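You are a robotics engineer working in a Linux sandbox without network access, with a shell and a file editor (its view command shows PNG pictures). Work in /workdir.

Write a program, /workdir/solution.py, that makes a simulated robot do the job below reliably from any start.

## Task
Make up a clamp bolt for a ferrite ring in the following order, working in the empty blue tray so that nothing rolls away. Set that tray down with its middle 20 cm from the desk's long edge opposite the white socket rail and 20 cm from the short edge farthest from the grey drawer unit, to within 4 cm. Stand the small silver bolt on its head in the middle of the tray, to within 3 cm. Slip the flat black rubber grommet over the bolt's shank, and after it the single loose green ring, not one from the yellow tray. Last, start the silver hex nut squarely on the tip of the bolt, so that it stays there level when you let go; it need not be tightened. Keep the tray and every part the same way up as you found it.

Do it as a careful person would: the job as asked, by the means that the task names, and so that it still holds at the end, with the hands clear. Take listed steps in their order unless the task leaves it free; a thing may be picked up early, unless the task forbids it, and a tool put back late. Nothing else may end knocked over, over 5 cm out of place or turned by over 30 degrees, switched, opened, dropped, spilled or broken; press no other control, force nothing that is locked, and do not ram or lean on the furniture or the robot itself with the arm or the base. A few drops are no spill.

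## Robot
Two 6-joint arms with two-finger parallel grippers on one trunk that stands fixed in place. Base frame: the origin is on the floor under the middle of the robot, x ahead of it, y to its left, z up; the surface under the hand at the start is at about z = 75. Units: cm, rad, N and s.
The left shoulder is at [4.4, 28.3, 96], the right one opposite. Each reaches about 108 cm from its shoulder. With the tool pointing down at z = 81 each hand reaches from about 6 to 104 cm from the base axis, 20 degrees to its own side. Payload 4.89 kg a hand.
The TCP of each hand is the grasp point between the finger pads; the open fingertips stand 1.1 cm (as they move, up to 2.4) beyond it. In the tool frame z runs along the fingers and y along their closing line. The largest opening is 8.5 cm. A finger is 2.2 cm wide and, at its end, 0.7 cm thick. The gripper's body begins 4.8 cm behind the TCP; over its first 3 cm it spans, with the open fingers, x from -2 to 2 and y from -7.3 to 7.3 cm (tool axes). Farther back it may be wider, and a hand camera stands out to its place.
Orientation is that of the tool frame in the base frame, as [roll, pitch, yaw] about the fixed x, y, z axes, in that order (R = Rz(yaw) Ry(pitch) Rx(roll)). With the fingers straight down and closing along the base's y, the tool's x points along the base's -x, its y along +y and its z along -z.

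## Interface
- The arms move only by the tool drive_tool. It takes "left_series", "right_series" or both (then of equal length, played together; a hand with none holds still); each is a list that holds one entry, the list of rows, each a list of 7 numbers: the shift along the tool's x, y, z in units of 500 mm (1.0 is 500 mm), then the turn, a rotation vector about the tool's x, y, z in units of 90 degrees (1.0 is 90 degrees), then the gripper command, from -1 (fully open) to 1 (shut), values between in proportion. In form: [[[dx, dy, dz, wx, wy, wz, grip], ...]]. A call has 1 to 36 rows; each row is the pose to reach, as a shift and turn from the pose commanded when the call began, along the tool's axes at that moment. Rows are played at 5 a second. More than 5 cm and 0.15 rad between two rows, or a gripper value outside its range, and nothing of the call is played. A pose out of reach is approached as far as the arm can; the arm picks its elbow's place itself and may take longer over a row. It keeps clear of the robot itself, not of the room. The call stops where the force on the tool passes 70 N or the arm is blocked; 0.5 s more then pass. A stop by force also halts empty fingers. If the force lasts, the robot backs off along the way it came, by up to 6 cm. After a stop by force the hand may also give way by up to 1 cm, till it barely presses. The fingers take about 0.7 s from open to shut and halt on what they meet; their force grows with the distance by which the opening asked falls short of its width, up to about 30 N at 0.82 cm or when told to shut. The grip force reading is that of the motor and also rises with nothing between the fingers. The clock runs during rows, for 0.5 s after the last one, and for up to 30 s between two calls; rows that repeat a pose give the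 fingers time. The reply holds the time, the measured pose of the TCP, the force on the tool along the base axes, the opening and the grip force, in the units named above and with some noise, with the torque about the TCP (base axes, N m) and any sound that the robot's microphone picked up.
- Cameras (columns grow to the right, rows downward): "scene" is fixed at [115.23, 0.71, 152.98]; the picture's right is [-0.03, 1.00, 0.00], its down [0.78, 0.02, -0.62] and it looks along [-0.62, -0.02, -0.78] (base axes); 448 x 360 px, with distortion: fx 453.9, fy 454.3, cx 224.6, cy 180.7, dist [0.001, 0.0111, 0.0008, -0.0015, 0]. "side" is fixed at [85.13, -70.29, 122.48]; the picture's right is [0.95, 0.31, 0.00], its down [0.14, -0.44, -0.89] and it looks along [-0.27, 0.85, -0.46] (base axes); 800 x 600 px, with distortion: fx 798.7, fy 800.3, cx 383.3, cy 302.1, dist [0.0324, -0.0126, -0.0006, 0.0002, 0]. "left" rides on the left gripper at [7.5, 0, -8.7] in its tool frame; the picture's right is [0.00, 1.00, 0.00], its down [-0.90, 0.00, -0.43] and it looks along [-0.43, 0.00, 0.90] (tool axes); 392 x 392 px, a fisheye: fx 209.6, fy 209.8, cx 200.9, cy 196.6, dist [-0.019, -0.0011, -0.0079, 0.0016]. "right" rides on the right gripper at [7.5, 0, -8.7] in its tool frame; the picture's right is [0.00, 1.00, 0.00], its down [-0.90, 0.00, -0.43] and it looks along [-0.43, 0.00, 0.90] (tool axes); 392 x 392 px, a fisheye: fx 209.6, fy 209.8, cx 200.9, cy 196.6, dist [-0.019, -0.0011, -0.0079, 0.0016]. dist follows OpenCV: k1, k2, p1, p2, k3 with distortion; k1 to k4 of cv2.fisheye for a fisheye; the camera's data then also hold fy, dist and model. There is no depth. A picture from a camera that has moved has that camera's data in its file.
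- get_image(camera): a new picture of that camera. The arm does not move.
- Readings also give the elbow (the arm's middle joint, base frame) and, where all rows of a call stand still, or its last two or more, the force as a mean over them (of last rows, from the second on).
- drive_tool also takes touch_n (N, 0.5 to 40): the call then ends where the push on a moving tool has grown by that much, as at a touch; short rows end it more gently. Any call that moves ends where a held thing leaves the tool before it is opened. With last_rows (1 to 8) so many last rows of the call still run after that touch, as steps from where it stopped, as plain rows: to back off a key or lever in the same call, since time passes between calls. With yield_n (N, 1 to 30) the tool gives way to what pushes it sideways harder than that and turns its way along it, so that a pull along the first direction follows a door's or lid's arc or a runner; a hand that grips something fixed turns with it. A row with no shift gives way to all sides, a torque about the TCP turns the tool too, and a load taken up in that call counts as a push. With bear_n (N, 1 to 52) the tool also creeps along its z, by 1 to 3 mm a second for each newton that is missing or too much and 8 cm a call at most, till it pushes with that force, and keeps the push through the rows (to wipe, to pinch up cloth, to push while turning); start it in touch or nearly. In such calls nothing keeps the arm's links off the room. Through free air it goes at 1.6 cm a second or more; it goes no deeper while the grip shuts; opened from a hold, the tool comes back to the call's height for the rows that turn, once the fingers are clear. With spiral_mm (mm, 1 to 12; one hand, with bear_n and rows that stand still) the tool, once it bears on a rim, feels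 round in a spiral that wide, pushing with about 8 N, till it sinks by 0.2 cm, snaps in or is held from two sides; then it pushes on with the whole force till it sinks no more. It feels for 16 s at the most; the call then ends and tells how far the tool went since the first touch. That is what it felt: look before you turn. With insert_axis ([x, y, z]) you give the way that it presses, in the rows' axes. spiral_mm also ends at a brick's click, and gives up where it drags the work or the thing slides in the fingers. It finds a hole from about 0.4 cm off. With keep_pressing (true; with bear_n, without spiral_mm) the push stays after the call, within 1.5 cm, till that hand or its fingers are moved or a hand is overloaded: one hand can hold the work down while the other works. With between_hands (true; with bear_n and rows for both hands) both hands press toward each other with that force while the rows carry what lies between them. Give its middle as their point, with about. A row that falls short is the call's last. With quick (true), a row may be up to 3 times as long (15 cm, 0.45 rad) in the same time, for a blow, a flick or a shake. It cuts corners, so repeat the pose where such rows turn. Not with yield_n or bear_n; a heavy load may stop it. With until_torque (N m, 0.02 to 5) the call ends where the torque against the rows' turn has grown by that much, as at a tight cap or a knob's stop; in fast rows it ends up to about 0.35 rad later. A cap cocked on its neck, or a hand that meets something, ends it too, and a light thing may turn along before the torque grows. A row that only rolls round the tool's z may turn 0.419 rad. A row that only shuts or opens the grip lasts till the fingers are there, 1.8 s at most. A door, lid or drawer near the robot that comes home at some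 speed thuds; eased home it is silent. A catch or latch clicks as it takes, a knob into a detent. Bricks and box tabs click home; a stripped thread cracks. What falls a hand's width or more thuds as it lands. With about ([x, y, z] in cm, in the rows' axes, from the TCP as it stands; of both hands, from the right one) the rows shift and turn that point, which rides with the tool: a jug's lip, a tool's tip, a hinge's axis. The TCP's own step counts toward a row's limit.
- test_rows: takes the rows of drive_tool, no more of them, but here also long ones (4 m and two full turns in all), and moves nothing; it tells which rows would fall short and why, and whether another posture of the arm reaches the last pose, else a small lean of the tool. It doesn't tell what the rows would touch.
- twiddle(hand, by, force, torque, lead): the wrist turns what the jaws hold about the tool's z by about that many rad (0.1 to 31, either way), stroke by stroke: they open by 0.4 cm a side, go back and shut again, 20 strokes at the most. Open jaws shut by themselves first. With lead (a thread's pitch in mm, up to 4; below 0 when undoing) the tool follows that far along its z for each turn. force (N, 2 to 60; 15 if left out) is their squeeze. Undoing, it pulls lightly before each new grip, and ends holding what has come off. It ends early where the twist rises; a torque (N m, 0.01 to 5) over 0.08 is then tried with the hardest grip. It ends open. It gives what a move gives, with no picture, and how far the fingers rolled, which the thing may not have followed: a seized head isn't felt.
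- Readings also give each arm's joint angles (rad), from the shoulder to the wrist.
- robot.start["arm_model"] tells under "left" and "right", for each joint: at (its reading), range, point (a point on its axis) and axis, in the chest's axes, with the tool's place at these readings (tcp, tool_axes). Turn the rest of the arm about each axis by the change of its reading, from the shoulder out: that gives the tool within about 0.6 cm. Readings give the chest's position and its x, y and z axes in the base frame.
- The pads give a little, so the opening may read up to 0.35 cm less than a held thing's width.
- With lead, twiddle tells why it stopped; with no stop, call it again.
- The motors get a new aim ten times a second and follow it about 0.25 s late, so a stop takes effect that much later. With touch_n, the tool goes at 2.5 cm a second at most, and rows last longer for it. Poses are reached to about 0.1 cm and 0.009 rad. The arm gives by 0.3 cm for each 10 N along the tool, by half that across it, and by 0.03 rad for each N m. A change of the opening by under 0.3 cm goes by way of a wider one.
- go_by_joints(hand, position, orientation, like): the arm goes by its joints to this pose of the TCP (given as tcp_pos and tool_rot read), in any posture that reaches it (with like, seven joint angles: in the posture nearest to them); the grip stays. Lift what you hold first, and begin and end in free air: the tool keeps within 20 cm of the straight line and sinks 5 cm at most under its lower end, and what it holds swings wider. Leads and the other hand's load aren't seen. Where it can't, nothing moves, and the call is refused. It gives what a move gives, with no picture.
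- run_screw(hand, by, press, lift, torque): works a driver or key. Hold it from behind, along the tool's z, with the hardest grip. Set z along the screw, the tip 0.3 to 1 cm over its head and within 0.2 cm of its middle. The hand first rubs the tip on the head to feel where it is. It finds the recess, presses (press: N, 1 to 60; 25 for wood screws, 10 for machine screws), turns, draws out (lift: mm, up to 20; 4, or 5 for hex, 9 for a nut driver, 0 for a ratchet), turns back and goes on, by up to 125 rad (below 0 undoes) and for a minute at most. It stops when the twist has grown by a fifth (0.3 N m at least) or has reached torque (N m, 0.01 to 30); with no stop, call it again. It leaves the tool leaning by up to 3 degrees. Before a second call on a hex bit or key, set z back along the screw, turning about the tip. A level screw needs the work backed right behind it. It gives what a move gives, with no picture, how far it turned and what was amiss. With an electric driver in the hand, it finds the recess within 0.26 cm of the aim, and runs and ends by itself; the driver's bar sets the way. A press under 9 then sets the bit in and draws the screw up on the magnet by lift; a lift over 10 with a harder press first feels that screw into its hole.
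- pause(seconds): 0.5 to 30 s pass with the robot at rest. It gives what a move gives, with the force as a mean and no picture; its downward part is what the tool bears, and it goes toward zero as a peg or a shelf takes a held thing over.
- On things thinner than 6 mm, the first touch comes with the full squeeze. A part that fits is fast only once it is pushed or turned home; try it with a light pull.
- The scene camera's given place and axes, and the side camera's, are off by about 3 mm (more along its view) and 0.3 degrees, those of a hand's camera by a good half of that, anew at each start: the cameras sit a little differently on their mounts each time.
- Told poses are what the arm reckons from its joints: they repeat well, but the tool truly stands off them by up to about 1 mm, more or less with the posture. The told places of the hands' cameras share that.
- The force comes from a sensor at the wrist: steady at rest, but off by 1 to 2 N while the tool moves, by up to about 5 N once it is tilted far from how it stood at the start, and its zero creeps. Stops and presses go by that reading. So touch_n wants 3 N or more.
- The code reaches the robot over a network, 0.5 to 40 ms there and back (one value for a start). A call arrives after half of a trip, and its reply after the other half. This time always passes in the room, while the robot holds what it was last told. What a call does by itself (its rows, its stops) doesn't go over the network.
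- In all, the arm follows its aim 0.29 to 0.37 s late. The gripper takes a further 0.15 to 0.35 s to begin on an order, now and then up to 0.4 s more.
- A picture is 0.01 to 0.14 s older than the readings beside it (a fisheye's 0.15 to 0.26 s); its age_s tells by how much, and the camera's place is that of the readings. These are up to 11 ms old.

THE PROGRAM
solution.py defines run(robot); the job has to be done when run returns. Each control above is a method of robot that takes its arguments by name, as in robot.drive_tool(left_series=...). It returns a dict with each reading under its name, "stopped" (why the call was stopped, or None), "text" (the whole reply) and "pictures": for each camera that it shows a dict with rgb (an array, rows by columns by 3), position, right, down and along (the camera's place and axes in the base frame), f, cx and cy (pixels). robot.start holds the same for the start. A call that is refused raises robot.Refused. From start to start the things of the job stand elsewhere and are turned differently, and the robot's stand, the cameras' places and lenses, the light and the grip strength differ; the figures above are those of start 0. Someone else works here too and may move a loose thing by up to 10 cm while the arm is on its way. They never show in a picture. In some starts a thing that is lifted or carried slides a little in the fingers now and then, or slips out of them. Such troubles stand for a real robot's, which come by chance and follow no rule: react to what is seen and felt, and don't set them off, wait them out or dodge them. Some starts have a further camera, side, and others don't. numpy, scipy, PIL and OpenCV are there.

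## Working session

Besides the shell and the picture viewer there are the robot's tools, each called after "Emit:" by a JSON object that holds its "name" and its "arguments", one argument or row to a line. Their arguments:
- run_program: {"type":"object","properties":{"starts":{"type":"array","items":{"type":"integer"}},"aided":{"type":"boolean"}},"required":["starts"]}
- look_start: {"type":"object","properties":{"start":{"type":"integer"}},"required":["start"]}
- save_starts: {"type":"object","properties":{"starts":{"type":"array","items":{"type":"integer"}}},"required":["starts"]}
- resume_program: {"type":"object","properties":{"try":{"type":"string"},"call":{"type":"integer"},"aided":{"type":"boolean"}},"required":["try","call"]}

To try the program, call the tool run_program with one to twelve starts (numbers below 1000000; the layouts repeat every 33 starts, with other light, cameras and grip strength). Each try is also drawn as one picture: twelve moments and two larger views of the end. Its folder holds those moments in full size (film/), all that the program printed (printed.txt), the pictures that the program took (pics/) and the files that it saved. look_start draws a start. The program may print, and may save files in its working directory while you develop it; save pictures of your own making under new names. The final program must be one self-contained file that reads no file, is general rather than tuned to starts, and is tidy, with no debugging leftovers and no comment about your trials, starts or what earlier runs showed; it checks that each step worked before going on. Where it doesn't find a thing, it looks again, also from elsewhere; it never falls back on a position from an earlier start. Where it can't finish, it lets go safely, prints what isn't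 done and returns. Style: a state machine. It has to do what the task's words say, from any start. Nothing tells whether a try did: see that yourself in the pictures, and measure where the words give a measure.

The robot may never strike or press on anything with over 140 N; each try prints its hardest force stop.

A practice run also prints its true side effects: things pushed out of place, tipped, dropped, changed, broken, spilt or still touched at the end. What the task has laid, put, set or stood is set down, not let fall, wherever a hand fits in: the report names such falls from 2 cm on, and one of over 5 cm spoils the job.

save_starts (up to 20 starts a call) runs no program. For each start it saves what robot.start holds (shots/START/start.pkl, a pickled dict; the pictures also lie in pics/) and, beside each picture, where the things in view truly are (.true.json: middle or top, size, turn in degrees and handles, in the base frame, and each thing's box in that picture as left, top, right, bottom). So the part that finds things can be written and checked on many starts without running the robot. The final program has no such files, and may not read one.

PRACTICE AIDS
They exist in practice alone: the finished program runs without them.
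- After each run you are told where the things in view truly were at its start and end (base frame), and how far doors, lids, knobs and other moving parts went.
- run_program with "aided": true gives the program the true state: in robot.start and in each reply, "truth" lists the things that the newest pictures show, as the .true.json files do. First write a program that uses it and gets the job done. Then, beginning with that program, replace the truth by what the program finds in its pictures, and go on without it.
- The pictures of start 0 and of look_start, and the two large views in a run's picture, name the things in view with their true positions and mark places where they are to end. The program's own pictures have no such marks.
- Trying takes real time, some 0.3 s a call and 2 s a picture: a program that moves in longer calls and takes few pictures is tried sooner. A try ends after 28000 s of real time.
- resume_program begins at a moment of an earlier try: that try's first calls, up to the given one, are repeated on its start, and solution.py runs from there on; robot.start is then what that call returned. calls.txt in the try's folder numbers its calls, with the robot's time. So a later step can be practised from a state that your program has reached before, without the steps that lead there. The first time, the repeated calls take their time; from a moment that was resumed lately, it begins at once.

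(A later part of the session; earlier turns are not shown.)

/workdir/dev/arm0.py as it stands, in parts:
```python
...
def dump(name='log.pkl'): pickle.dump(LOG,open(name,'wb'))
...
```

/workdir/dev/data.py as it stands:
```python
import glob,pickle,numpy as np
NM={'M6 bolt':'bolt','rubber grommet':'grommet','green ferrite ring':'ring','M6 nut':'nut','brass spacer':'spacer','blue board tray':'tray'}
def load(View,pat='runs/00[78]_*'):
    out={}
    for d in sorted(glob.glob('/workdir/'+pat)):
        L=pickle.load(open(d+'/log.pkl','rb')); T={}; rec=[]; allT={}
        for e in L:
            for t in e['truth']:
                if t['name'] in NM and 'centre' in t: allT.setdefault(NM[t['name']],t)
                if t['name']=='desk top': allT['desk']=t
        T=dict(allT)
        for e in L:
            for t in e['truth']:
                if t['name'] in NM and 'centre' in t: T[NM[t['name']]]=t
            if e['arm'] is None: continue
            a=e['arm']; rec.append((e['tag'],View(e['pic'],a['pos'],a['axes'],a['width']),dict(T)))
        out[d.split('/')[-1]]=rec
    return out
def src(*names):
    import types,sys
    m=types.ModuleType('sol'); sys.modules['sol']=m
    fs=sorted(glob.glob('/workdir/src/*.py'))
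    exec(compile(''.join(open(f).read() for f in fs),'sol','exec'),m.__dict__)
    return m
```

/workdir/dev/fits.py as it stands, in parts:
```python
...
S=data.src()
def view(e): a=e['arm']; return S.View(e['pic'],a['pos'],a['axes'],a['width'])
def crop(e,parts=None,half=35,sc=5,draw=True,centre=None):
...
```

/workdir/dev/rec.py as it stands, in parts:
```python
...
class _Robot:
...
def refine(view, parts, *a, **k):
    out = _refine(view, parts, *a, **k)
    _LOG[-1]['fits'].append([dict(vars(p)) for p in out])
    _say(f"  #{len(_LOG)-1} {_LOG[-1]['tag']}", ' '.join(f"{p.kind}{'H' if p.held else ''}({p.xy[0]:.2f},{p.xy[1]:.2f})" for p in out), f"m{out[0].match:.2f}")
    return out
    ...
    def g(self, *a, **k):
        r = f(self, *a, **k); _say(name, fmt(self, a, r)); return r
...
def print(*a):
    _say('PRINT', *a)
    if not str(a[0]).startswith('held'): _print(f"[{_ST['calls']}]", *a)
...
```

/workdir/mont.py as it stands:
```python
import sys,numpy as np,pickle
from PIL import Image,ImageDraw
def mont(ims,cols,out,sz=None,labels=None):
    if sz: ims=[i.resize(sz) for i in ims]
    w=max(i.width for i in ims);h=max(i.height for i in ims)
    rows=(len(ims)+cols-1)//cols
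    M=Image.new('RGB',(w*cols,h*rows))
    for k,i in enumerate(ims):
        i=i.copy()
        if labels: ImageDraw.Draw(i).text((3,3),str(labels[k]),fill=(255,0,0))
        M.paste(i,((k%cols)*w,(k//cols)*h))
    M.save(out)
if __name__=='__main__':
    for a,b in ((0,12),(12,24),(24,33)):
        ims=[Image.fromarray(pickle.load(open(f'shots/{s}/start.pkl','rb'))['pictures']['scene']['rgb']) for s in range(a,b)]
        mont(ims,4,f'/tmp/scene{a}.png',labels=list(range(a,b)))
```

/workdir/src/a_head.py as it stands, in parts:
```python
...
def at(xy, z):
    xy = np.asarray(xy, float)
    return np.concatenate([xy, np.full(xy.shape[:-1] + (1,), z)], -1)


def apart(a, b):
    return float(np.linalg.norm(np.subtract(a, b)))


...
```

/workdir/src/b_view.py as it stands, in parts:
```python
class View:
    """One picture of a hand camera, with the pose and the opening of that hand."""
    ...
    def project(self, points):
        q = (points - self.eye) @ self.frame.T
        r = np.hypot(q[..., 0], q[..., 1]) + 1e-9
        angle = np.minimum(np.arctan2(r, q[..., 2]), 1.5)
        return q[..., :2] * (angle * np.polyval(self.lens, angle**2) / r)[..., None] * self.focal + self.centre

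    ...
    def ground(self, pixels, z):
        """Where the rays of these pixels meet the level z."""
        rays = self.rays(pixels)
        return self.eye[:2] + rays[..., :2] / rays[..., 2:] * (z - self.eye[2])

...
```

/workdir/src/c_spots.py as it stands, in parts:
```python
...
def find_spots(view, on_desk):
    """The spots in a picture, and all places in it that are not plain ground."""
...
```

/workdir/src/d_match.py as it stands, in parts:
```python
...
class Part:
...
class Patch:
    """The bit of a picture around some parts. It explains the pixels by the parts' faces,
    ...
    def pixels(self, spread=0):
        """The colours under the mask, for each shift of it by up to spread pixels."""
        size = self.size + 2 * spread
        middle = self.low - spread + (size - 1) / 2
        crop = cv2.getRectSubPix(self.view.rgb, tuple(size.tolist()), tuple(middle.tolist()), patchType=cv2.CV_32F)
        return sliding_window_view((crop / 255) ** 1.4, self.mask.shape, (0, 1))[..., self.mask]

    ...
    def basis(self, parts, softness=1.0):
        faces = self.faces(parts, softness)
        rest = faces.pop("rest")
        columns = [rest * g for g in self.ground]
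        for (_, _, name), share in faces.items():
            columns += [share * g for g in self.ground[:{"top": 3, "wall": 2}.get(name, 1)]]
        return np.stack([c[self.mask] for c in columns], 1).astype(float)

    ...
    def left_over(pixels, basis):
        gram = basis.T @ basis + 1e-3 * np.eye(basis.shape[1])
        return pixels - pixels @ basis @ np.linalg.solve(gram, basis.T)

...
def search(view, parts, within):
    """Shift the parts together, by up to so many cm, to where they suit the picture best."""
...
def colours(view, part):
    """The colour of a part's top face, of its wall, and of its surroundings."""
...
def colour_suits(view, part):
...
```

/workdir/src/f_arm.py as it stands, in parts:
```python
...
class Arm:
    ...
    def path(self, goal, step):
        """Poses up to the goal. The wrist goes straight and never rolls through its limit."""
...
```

```bash
cd /workdir && python - <<'E'
import sys; sys.path.insert(0,'dev')
from fits import *
L=pickle.load(open('runs/015_start0/log.pkl','rb')); M=pickle.load(open('runs/015_start12/log.pkl','rb'))
ims=[];lab=[]
for LL,idx in ((L,(9,41,10,3)),(M,(11,27,19,25,26,31,32,33,13,14,22,23,29,30))):
    for i in idx:
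        e=LL[i]; f=[g for g in e['fits'] if g[0]['kind']=='grommet'] or e['fits'][-1:]
        parts=[S.Part(**p) for p in f[0]]
        ims.append(crop(e,parts,30,4,False)); lab.append(f"{i} {e['tag'][-14:]}")
        if i in (9,41,11,27): print(i,[np.round(c,2) for c in S.colours(view(e),parts[0])])
mont(ims,6,'/tmp/v.png',labels=lab)
E
```

```text
9 [array([0.18, 0.17, 0.17], dtype=float32), array([0.24, 0.18, 0.15], dtype=float32), array([0.45, 0.35, 0.3 ], dtype=float32)]
41 [array([0.19, 0.18, 0.18], dtype=float32), array([0.25, 0.18, 0.16], dtype=float32), array([0.47, 0.37, 0.31], dtype=float32)]
11 [array([0.27, 0.26, 0.23], dtype=float32), array([0.39, 0.34, 0.29], dtype=float32), array([0.8 , 0.74, 0.68], dtype=float32)]
27 [array([1.  , 1.  , 0.99], dtype=float32), array([0.68, 0.61, 0.56], dtype=float32), array([0.84, 0.73, 0.65], dtype=float32)]
```

View /tmp/v.png

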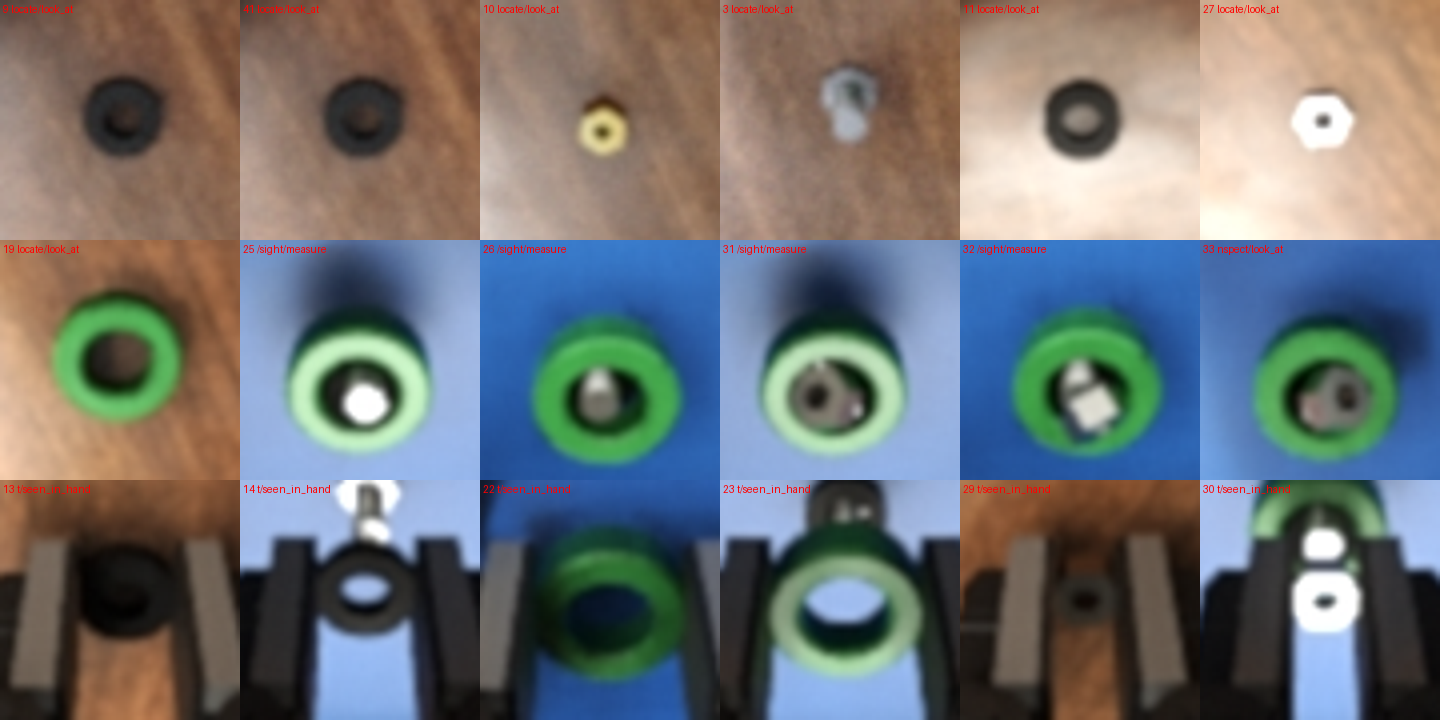

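```bash
cd /workdir && python - <<'E'
import sys; sys.path.insert(0,'dev')
from fits import *
L=pickle.load(open('runs/015_start0/log.pkl','rb')); M=pickle.load(open('runs/015_start12/log.pkl','rb'))
ims=[];lab=[]
for e in (L[9],L[41],M[11]):
    v=view(e)
    for f in e['fits']:
        parts=[S.Part(**p) for p in f]; P=S.Patch(v,parts); px=P.pixels()[0,0]; r=P.left_over(px,P.basis(parts))
        plain=np.stack([g[P.mask] for g in P.ground],1).astype(float); d=P.left_over(px,plain)
        print(parts[0].kind,parts[0].match,'n',px.shape,'miss',(r**2).sum()/px.shape[1],'detail',(d**2).sum()/px.shape[1])
        if parts[0].kind!='grommet': continue
        ims.append(crop(e,parts,20,6,True))
        for a in (px*255,r*1000+128):
            im=np.zeros(P.mask.shape+(3,)); im[P.mask]=a.T; ims.append(Image.fromarray(np.uint8(np.clip(im,0,255))).resize((240,240),0))
mont(ims,3,'/tmp/v.png')
E
```

```text
bolt 0.8055690562745372 n (3, 390) miss 0.000666279766984334 detail 0.0036986284226605535
grommet 0.7751733985336505 n (3, 642) miss 0.000776169310512395 detail 0.0038401542405971777
nut 0.7984878805937818 n (3, 326) miss 0.000719584118825863 detail 0.003178303985251594
bolt 0.8212645236600699 n (3, 397) miss 0.0007435715775412496 detail 0.004568605171367904
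grommet 0.8197060951056496 n (3, 642) miss 0.0007267402945322523 detail 0.004439912837583168
nut 0.8496117913275059 n (3, 332) miss 0.0007781848212575782 detail 0.004255035646346002
grommet 0.951768645031634 n (3, 648) miss 0.0023668567231729543 detail 0.05085881233028372
nut 0.9209274184515382 n (3, 331) miss 0.004301851145515489 detail 0.03990284527786664
```

View /tmp/v.png

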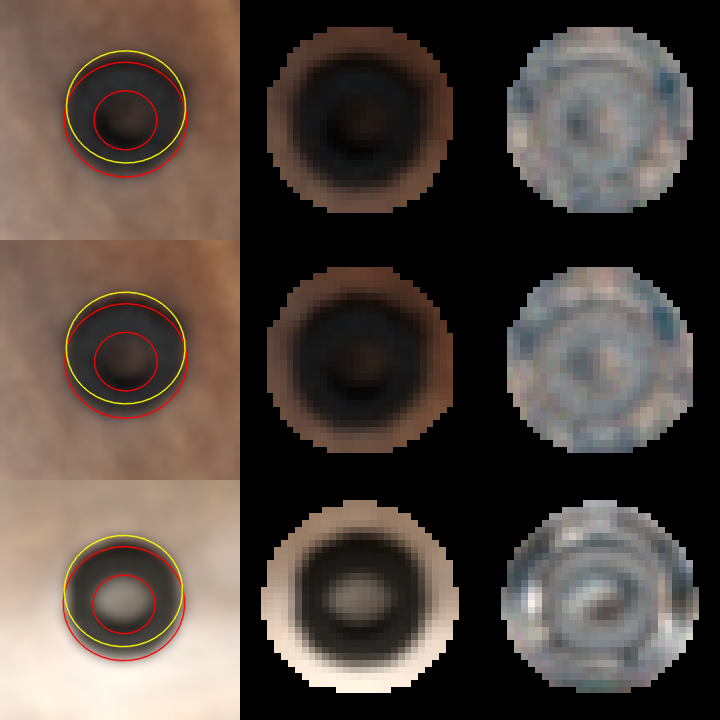

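```bash
cd /workdir && cat > dev/ident.py <<'E'
import sys,glob,pickle,numpy as np,collections
sys.path.insert(0,'/workdir/dev'); sys.path.insert(0,'/workdir')
import data
def collect(S):
    """(view, xy, z, label, src) for spots near the picture's middle in close views"""
    out=[]
    for run,rec in data.load(S.View).items():
        for i,(tag,v,T) in enumerate(rec):
            if v.eye[2]<94: out.append((v,T,f'{run}#{i}',None))
    for d in sorted(glob.glob('/workdir/runs/0*')):
        if int(d.split('/')[-1][:3])<9: continue
        try: L=pickle.load(open(d+'/log.pkl','rb'))
        except Exception: continue
        for i,e in enumerate(L):
            if 'locate/look_at' in e['tag'] and e['T']:
                a=e['arm']; out.append((S.View(e['pic'],a['pos'],a['axes'],a['width']),e['T'],f"{d.split('/')[-1]}#{i}",None))
    return out
if __name__=='__main__':
    S=data.src(); items=[]; seen=set()
    for v,T,src,_ in collect(S):
        key=(src.split('#')[0],tuple(np.round(v.eye/1.5)))
        if key in seen: continue
        seen.add(key)
        spots,_=S.find_spots(v,lambda xy:np.ones(xy.shape[:-1],bool))
        near=[s for s in spots if S.apart(v.project(S.at(s.xy,75.4)),v.centre)<60 and s.colour!='other']
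        for s in sorted(near,key=lambda s:S.apart(v.project(S.at(s.xy,75.4)),v.centre))[:3]:
            lab=[k for k,t in T.items() if k in S.SHAPES and S.apart(t['centre'][:2],s.xy)<1.1]
            items.append((dict(rgb=v.rgb,position=v.eye,right=v.frame[0],down=v.frame[1],along=v.frame[2],f=v.focal[0],fy=v.focal[1],cx=v.centre[0],cy=v.centre[1],dist=v.lens[3::-1]),v.tcp,v.axes,v.opening,s.xy,lab[0] if lab else 'none',src))
    print(collections.Counter(i[5] for i in items)); pickle.dump(items,open('/workdir/dev/ident.pkl','wb'))
E
time python dev/ident.py
```

```text
Counter({'none': 241, 'bolt': 25, 'grommet': 24, 'nut': 20, 'ring': 18, 'spacer': 4})
real	0m17.292s
user	0m15.002s
sys	0m0.726s
```

```bash
cd /workdir && cat > dev/ident2.py <<'E'
import sys,pickle,numpy as np
sys.path.insert(0,'/workdir/dev'); import data
S=data.src(); items=pickle.load(open('/workdir/dev/ident.pkl','rb')); rows=[]
def score(v,p,margin,nb):
    P=S.Patch(v,[p],margin); px=P.pixels()[0,0]
    plain=np.stack([g[P.mask] for g in P.ground[:nb]],1).astype(float)
    miss,det=((P.left_over(px,b)**2).sum() for b in (P.basis([p]),plain)); n=1e-4*px.shape[-1]
    return 1-(miss+n)/(det+n)
for pic,tcp,axes,op,xy,lab,src in items:
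    v=S.View(pic,tcp,axes,op); r={}
    z=75.2 if v.rgb[tuple(v.project(S.at(xy+[1.5,0],75)).astype(int)[::-1])][2]>1.3*v.rgb[tuple(v.project(S.at(xy+[1.5,0],75)).astype(int)[::-1])][0] else 75.
    for k in S.SHAPES:
        p=S.search(v,[S.Part(k,np.array(xy),z)],1.0)[0]
        if p.match<.4: continue
        ok=S.colour_suits(v,p); p=S.refine(v,[p])[0]
        r[k]=dict(p=vars(p),ok=ok,m=p.match,col=S.colours(v,p),**{f's{m}_{nb}':score(v,p,m,nb) for m in (3,6,10) for nb in (3,6)})
    rows.append((lab,src,r))
pickle.dump(rows,open('/workdir/dev/ident2.pkl','wb'))
E
time python dev/ident2.py; python - <<'E'
import pickle,numpy as np
rows=pickle.load(open('/workdir/dev/ident2.pkl','rb'))
for key in ('m','s3_3','s6_3','s6_6','s10_3','s10_6'):
    print(key)
    for k in ('bolt','grommet','ring','nut','spacer'):
        pos=sorted(r[k][key] if k in r else 0 for lab,src,r in rows if lab==k)
        neg=sorted([(round(r[k][key],2),lab[:2]) for lab,src,r in rows if lab!=k and k in r and r[k]['ok']])[::-1]
        none=[n[0] for n in neg if n[1]=='no']
        marg=sorted(r[k][key]-max([x[key] for kk,x in r.items() if kk!=k and x['ok']],default=0) for lab,src,r in rows if lab==k and k in r)
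        print('  ',k,np.round(pos[:4],2),'none',np.array(none[:4]),'margin',np.round(marg[:4],2))
print([(lab,src) for lab,src,r in rows if lab!='none' and (lab not in r or not r[lab]['ok'])])
E
```

```text
m
   bolt [0.87 0.88 0.9  0.9 ] none [0.86 0.85 0.85 0.85] margin [0.08 0.1  0.12 0.14]
   grommet [0.7  0.7  0.71 0.75] none [0.98 0.7  0.7  0.7 ] margin [-0.11 -0.07 -0.05 -0.04]
   ring [0.83 0.83 0.84 0.84] none [] margin [-0.04 -0.04 -0.03 -0.03]
   nut [0.78 0.85 0.88 0.89] none [0.93 0.87 0.85 0.85] margin [0.03 0.11 0.12 0.12]
   spacer [0.97 0.98 0.98 0.98] none [0.86 0.81 0.79 0.79] margin [0.07 0.07 0.1  0.97]
s3_3
   bolt [0.85 0.87 0.88 0.89] none [0.95 0.9  0.9  0.9 ] margin [0.03 0.09 0.09 0.11]
   grommet [0.94 0.95 0.95 0.95] none [0.99 0.87 0.82 0.8 ] margin [0.01 0.02 0.02 0.03]
   ring [0.87 0.87 0.88 0.88] none [] margin [-0.06 -0.05 -0.04 -0.03]
   nut [0.84 0.86 0.89 0.9 ] none [0.93 0.93 0.92 0.91] margin [0.05 0.07 0.07 0.07]
   spacer [0.96 0.98 0.98 0.98] none [0.91 0.88 0.85 0.83] margin [0.05 0.05 0.05 0.96]
s6_3
   bolt [0.84 0.87 0.88 0.89] none [0.91 0.88 0.85 0.85] margin [-0.01  0.17  0.17  0.2 ]
   grommet [0.93 0.94 0.94 0.95] none [0.98 0.82 0.8  0.78] margin [0.05 0.05 0.07 0.07]
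   ring [0.86 0.87 0.87 0.87] none [] margin [0.03 0.03 0.04 0.04]
   nut [0.84 0.85 0.86 0.89] none [0.94 0.91 0.9  0.9 ] margin [0.04 0.07 0.07 0.07]
   spacer [0.96 0.96 0.97 0.97] none [0.9  0.8  0.74 0.73] margin [0.07 0.08 0.08 0.96]
s6_6
   bolt [0.81 0.83 0.86 0.86] none [0.79 0.77 0.76 0.75] margin [0.05 0.2  0.21 0.23]
   grommet [0.68 0.69 0.72 0.73] none [0.96 0.44 0.44 0.42] margin [0.22 0.24 0.27 0.27]
   ring [0.78 0.79 0.79 0.79] none [] margin [-0.02 -0.01 -0.01 -0.01]
   nut [0.77 0.81 0.85 0.85] none [0.78 0.75 0.75 0.73] margin [0.04 0.1  0.11 0.11]
   spacer [0.95 0.96 0.97 0.97] none [0.66 0.62 0.57 0.54] margin [0.09 0.1  0.1  0.95]
s10_3
   bolt [0.71 0.86 0.86 0.89] none [0.84 0.76 0.76 0.76] margin [-0.13  0.19  0.19  0.21]
   grommet [0.91 0.91 0.92 0.93] none [0.98 0.79 0.73 0.73] margin [0.08 0.09 0.1  0.11]
   ring [0.8  0.83 0.86 0.86] none [] margin [0.08 0.09 0.09 0.09]
   nut [0.8  0.8  0.82 0.84] none [0.86 0.82 0.81 0.81] margin [0.03 0.07 0.07 0.07]
   spacer [0.94 0.94 0.94 0.95] none [0.88 0.61 0.58 0.57] margin [0.08 0.09 0.1  0.94]
s10_6
   bolt [0.58 0.83 0.84 0.87] none [0.71 0.66 0.64 0.64] margin [-0.09  0.26  0.28  0.29]
   grommet [0.69 0.7  0.73 0.74] none [0.95 0.31 0.29 0.27] margin [0.43 0.44 0.45 0.45]
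   ring [0.7  0.71 0.71 0.73] none [] margin [0.07 0.08 0.09 0.09]
   nut [0.77 0.79 0.79 0.79] none [0.68 0.67 0.67 0.62] margin [0.03 0.08 0.09 0.1 ]
   spacer [0.93 0.94 0.94 0.94] none [0.45 0.44 0.44 0.41] margin [0.09 0.1  0.11 0.93]
[('spacer', '009_start0#26')]
real	2m18.169s
user	4m16.401s
sys	0m0.551s
```

```bash
cd /workdir && python - <<'E'
import sys; sys.path.insert(0,'dev')
from fits import *
rows=pickle.load(open('/workdir/dev/ident2.pkl','rb')); items=pickle.load(open('/workdir/dev/ident.pkl','rb'))
ims=[];lab=[]
def add(i,k):
    pic,tcp,axes,op=items[i][:4]; r=rows[i][2][k]
    ims.append(crop(dict(pic=pic,arm=dict(pos=tcp,axes=axes,width=op)),[S.Part(**r['p'])],40,3,False)); lab.append(f"{rows[i][0]}>{k} {r['s10_6']:.2f} {r['m']:.2f} {rows[i][1][4:]}")
for k in ('bolt','nut'):
    for i in sorted([i for i,r in enumerate(rows) if r[0]==k],key=lambda i:rows[i][2][k]['s10_6'])[:2]: add(i,k)
    for i in sorted([i for i,r in enumerate(rows) if r[0]!=k and k in r[2] and r[2][k]['ok']],key=lambda i:-rows[i][2][k]['s10_6'])[:10]: add(i,k)
mont(ims,6,'/tmp/v.png',labels=lab)
import json,glob
d=[]
for s in glob.glob('shots/*'):
    seen={}
    for x in glob.glob(s+'/pics/*.true.json'):
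        j=json.load(open(x))
        for t in (j if isinstance(j,list) else j['things']):
            if 'centre' in t: seen.setdefault(t['name'],t)
    for a in ('M6 bolt','M6 nut','rubber grommet','green ferrite ring'):
        if a in seen: d.append(min((round(S.apart(seen[a]['centre'][:2],t['centre'][:2]),1),a,n,s) for n,t in seen.items() if n!=a))
print(sorted(d)[:12])
E
```

```text
[(3.8, 'M6 bolt', 'brass spacer', 'shots/11'), (4.0, 'M6 nut', 'green ferrite ring', 'shots/22'), (4.0, 'green ferrite ring', 'M6 nut', 'shots/22'), (4.3, 'M6 nut', 'green plug', 'shots/28'), (4.4, 'M6 nut', 'rubber grommet', 'shots/3'), (4.4, 'rubber grommet', 'M6 nut', 'shots/3'), (4.5, 'M6 nut', 'brass spacer', 'shots/8'), (4.6, 'M6 bolt', 'rubber grommet', 'shots/25'), (4.6, 'rubber grommet', 'M6 bolt', 'shots/25'), (4.9, 'M6 bolt', 'green ferrite ring', 'shots/0'), (4.9, 'green ferrite ring', 'M6 bolt', 'shots/0'), (5.0, 'M6 nut', 'driver board', 'shots/26')]
```

View /tmp/v.png

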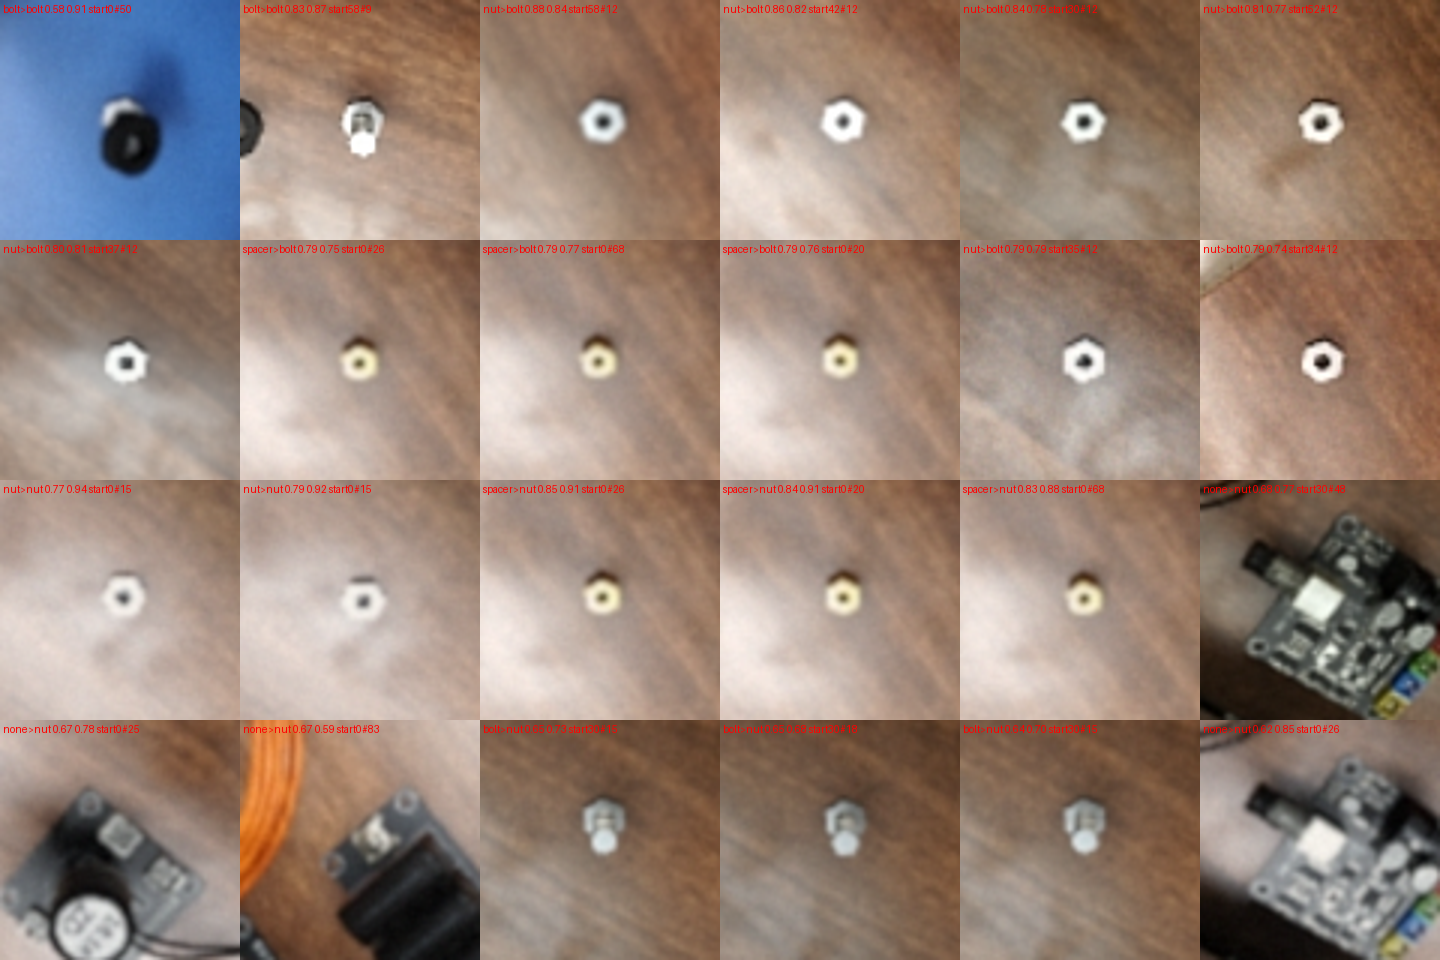

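```bash
cd /workdir && python - <<'E'
import pickle,numpy as np
rows=pickle.load(open('/workdir/dev/ident2.pkl','rb'))
for name,f in (('s10',lambda x:x['s10_6']),('mean',lambda x:(x['m']+x['s10_6'])/2),('min',lambda x:min(x['m'],x['s10_6']))):
    print(name)
    for k in ('bolt','grommet','ring','nut','spacer'):
        pos=sorted(f(r[k]) if k in r else 0 for lab,src,r in rows if lab==k)
        none=sorted([f(r[k]) for lab,src,r in rows if lab=='none' and k in r and r[k]['ok']])[::-1]
        marg=sorted((round(float(f(r[k])-f(x)),2),kk) for lab,src,r in rows if lab==k and k in r for kk,x in r.items() if kk!=k)
        print('  ',k,np.round(pos[:4],2),'none',np.round(none[:4],2),'margin(no colour)',marg[:5])
for lab,src,r in rows:
    if lab in('spacer',): print(lab,[np.round(c,2) for c in r['nut']['col']])
b=lambda c:(c[0]-c[2])/(c[0]+c[2]+.04); g=lambda c:(c[1]-c[2])/(c[1]+c[2]+.04)
for k in ('nut','bolt','spacer'): print(k,np.round(sorted(g(r['nut' if k=='spacer' else k]['col'][0]) for lab,src,r in rows if lab==k),3))
E
```

```text
s10
   bolt [0.58 0.83 0.84 0.87] none [0.71 0.66 0.64 0.64] margin(no colour) [(-0.16, 'ring'), (-0.09, 'grommet'), (0.01, 'nut'), (0.14, 'spacer'), (0.19, 'grommet')]
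   grommet [0.69 0.7  0.73 0.74] none [0.95 0.31 0.29 0.27] margin(no colour) [(-0.05, 'ring'), (-0.0, 'ring'), (0.01, 'ring'), (0.02, 'ring'), (0.04, 'ring')]
   ring [0.7  0.71 0.71 0.73] none [] margin(no colour) [(0.03, 'grommet'), (0.07, 'grommet'), (0.08, 'grommet'), (0.09, 'grommet'), (0.09, 'grommet')]
   nut [0.77 0.79 0.79 0.79] none [0.68 0.67 0.67 0.62] margin(no colour) [(0.03, 'bolt'), (0.06, 'spacer'), (0.08, 'bolt'), (0.08, 'spacer'), (0.09, 'bolt')]
   spacer [0.93 0.94 0.94 0.94] none [0.45 0.44 0.44 0.41] margin(no colour) [(0.09, 'nut'), (0.1, 'nut'), (0.11, 'nut'), (0.15, 'bolt'), (0.15, 'bolt')]
mean
   bolt [0.75 0.85 0.86 0.88] none [0.73 0.72 0.71 0.71] margin(no colour) [(0.01, 'grommet'), (0.05, 'nut'), (0.05, 'ring'), (0.12, 'spacer'), (0.19, 'nut')]
   grommet [0.69 0.7  0.72 0.74] none [0.96 0.5  0.49 0.48] margin(no colour) [(-0.06, 'ring'), (-0.02, 'ring'), (-0.01, 'ring'), (0.03, 'ring'), (0.04, 'ring')]
   ring [0.77 0.78 0.78 0.79] none [] margin(no colour) [(-0.0, 'grommet'), (0.02, 'grommet'), (0.03, 'grommet'), (0.03, 'grommet'), (0.03, 'grommet')]
   nut [0.79 0.82 0.85 0.86] none [0.74 0.73 0.72 0.72] margin(no colour) [(0.03, 'bolt'), (0.04, 'spacer'), (0.05, 'spacer'), (0.05, 'spacer'), (0.05, 'spacer')]
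   spacer [0.95 0.96 0.96 0.96] none [0.65 0.63 0.58 0.58] margin(no colour) [(0.08, 'nut'), (0.09, 'nut'), (0.1, 'nut'), (0.18, 'bolt'), (0.19, 'bolt')]
min
   bolt [0.58 0.83 0.84 0.87] none [0.71 0.66 0.64 0.64] margin(no colour) [(-0.09, 'grommet'), (-0.08, 'ring'), (0.01, 'nut'), (0.14, 'spacer'), (0.21, 'spacer')]
   grommet [0.69 0.7  0.71 0.73] none [0.95 0.31 0.29 0.27] margin(no colour) [(-0.06, 'ring'), (-0.02, 'ring'), (-0.0, 'ring'), (0.01, 'ring'), (0.03, 'ring')]
   ring [0.7  0.71 0.71 0.73] none [] margin(no colour) [(0.03, 'grommet'), (0.07, 'grommet'), (0.08, 'grommet'), (0.09, 'grommet'), (0.09, 'grommet')]
   nut [0.77 0.78 0.79 0.79] none [0.68 0.67 0.62 0.6 ] margin(no colour) [(0.03, 'bolt'), (0.05, 'spacer'), (0.08, 'spacer'), (0.09, 'spacer'), (0.09, 'spacer')]
   spacer [0.93 0.94 0.94 0.94] none [0.45 0.44 0.44 0.41] margin(no colour) [(0.09, 'nut'), (0.1, 'nut'), (0.11, 'nut'), (0.17, 'bolt'), (0.18, 'bolt')]
spacer [array([0.84, 0.76, 0.61], dtype=float32), array([0.37, 0.18, 0.08], dtype=float32), array([0.67, 0.56, 0.5 ], dtype=float32)]
spacer [array([0.88, 0.83, 0.73], dtype=float32), array([0.52, 0.44, 0.35], dtype=float32), array([0.63, 0.56, 0.52], dtype=float32)]
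spacer [array([0.87, 0.83, 0.72], dtype=float32), array([0.56, 0.48, 0.36], dtype=float32), array([0.63, 0.56, 0.52], dtype=float32)]
spacer [array([0.86, 0.82, 0.72], dtype=float32), array([0.51, 0.43, 0.32], dtype=float32), array([0.63, 0.56, 0.52], dtype=float32)]
nut [-0.012 -0.002 -0.002 -0.002  0.001  0.002  0.002  0.002  0.003  0.003
  0.004  0.005  0.005  0.006  0.01   0.011  0.012  0.012  0.014  0.021]
bolt [-0.03  -0.017 -0.016 -0.011 -0.011 -0.01  -0.003 -0.002 -0.001 -0.001
 -0.     0.001  0.001  0.001  0.002  0.003  0.003  0.003  0.004  0.012
  0.013  0.013  0.015  0.017  0.021]
spacer [0.062 0.064 0.065 0.103]
```

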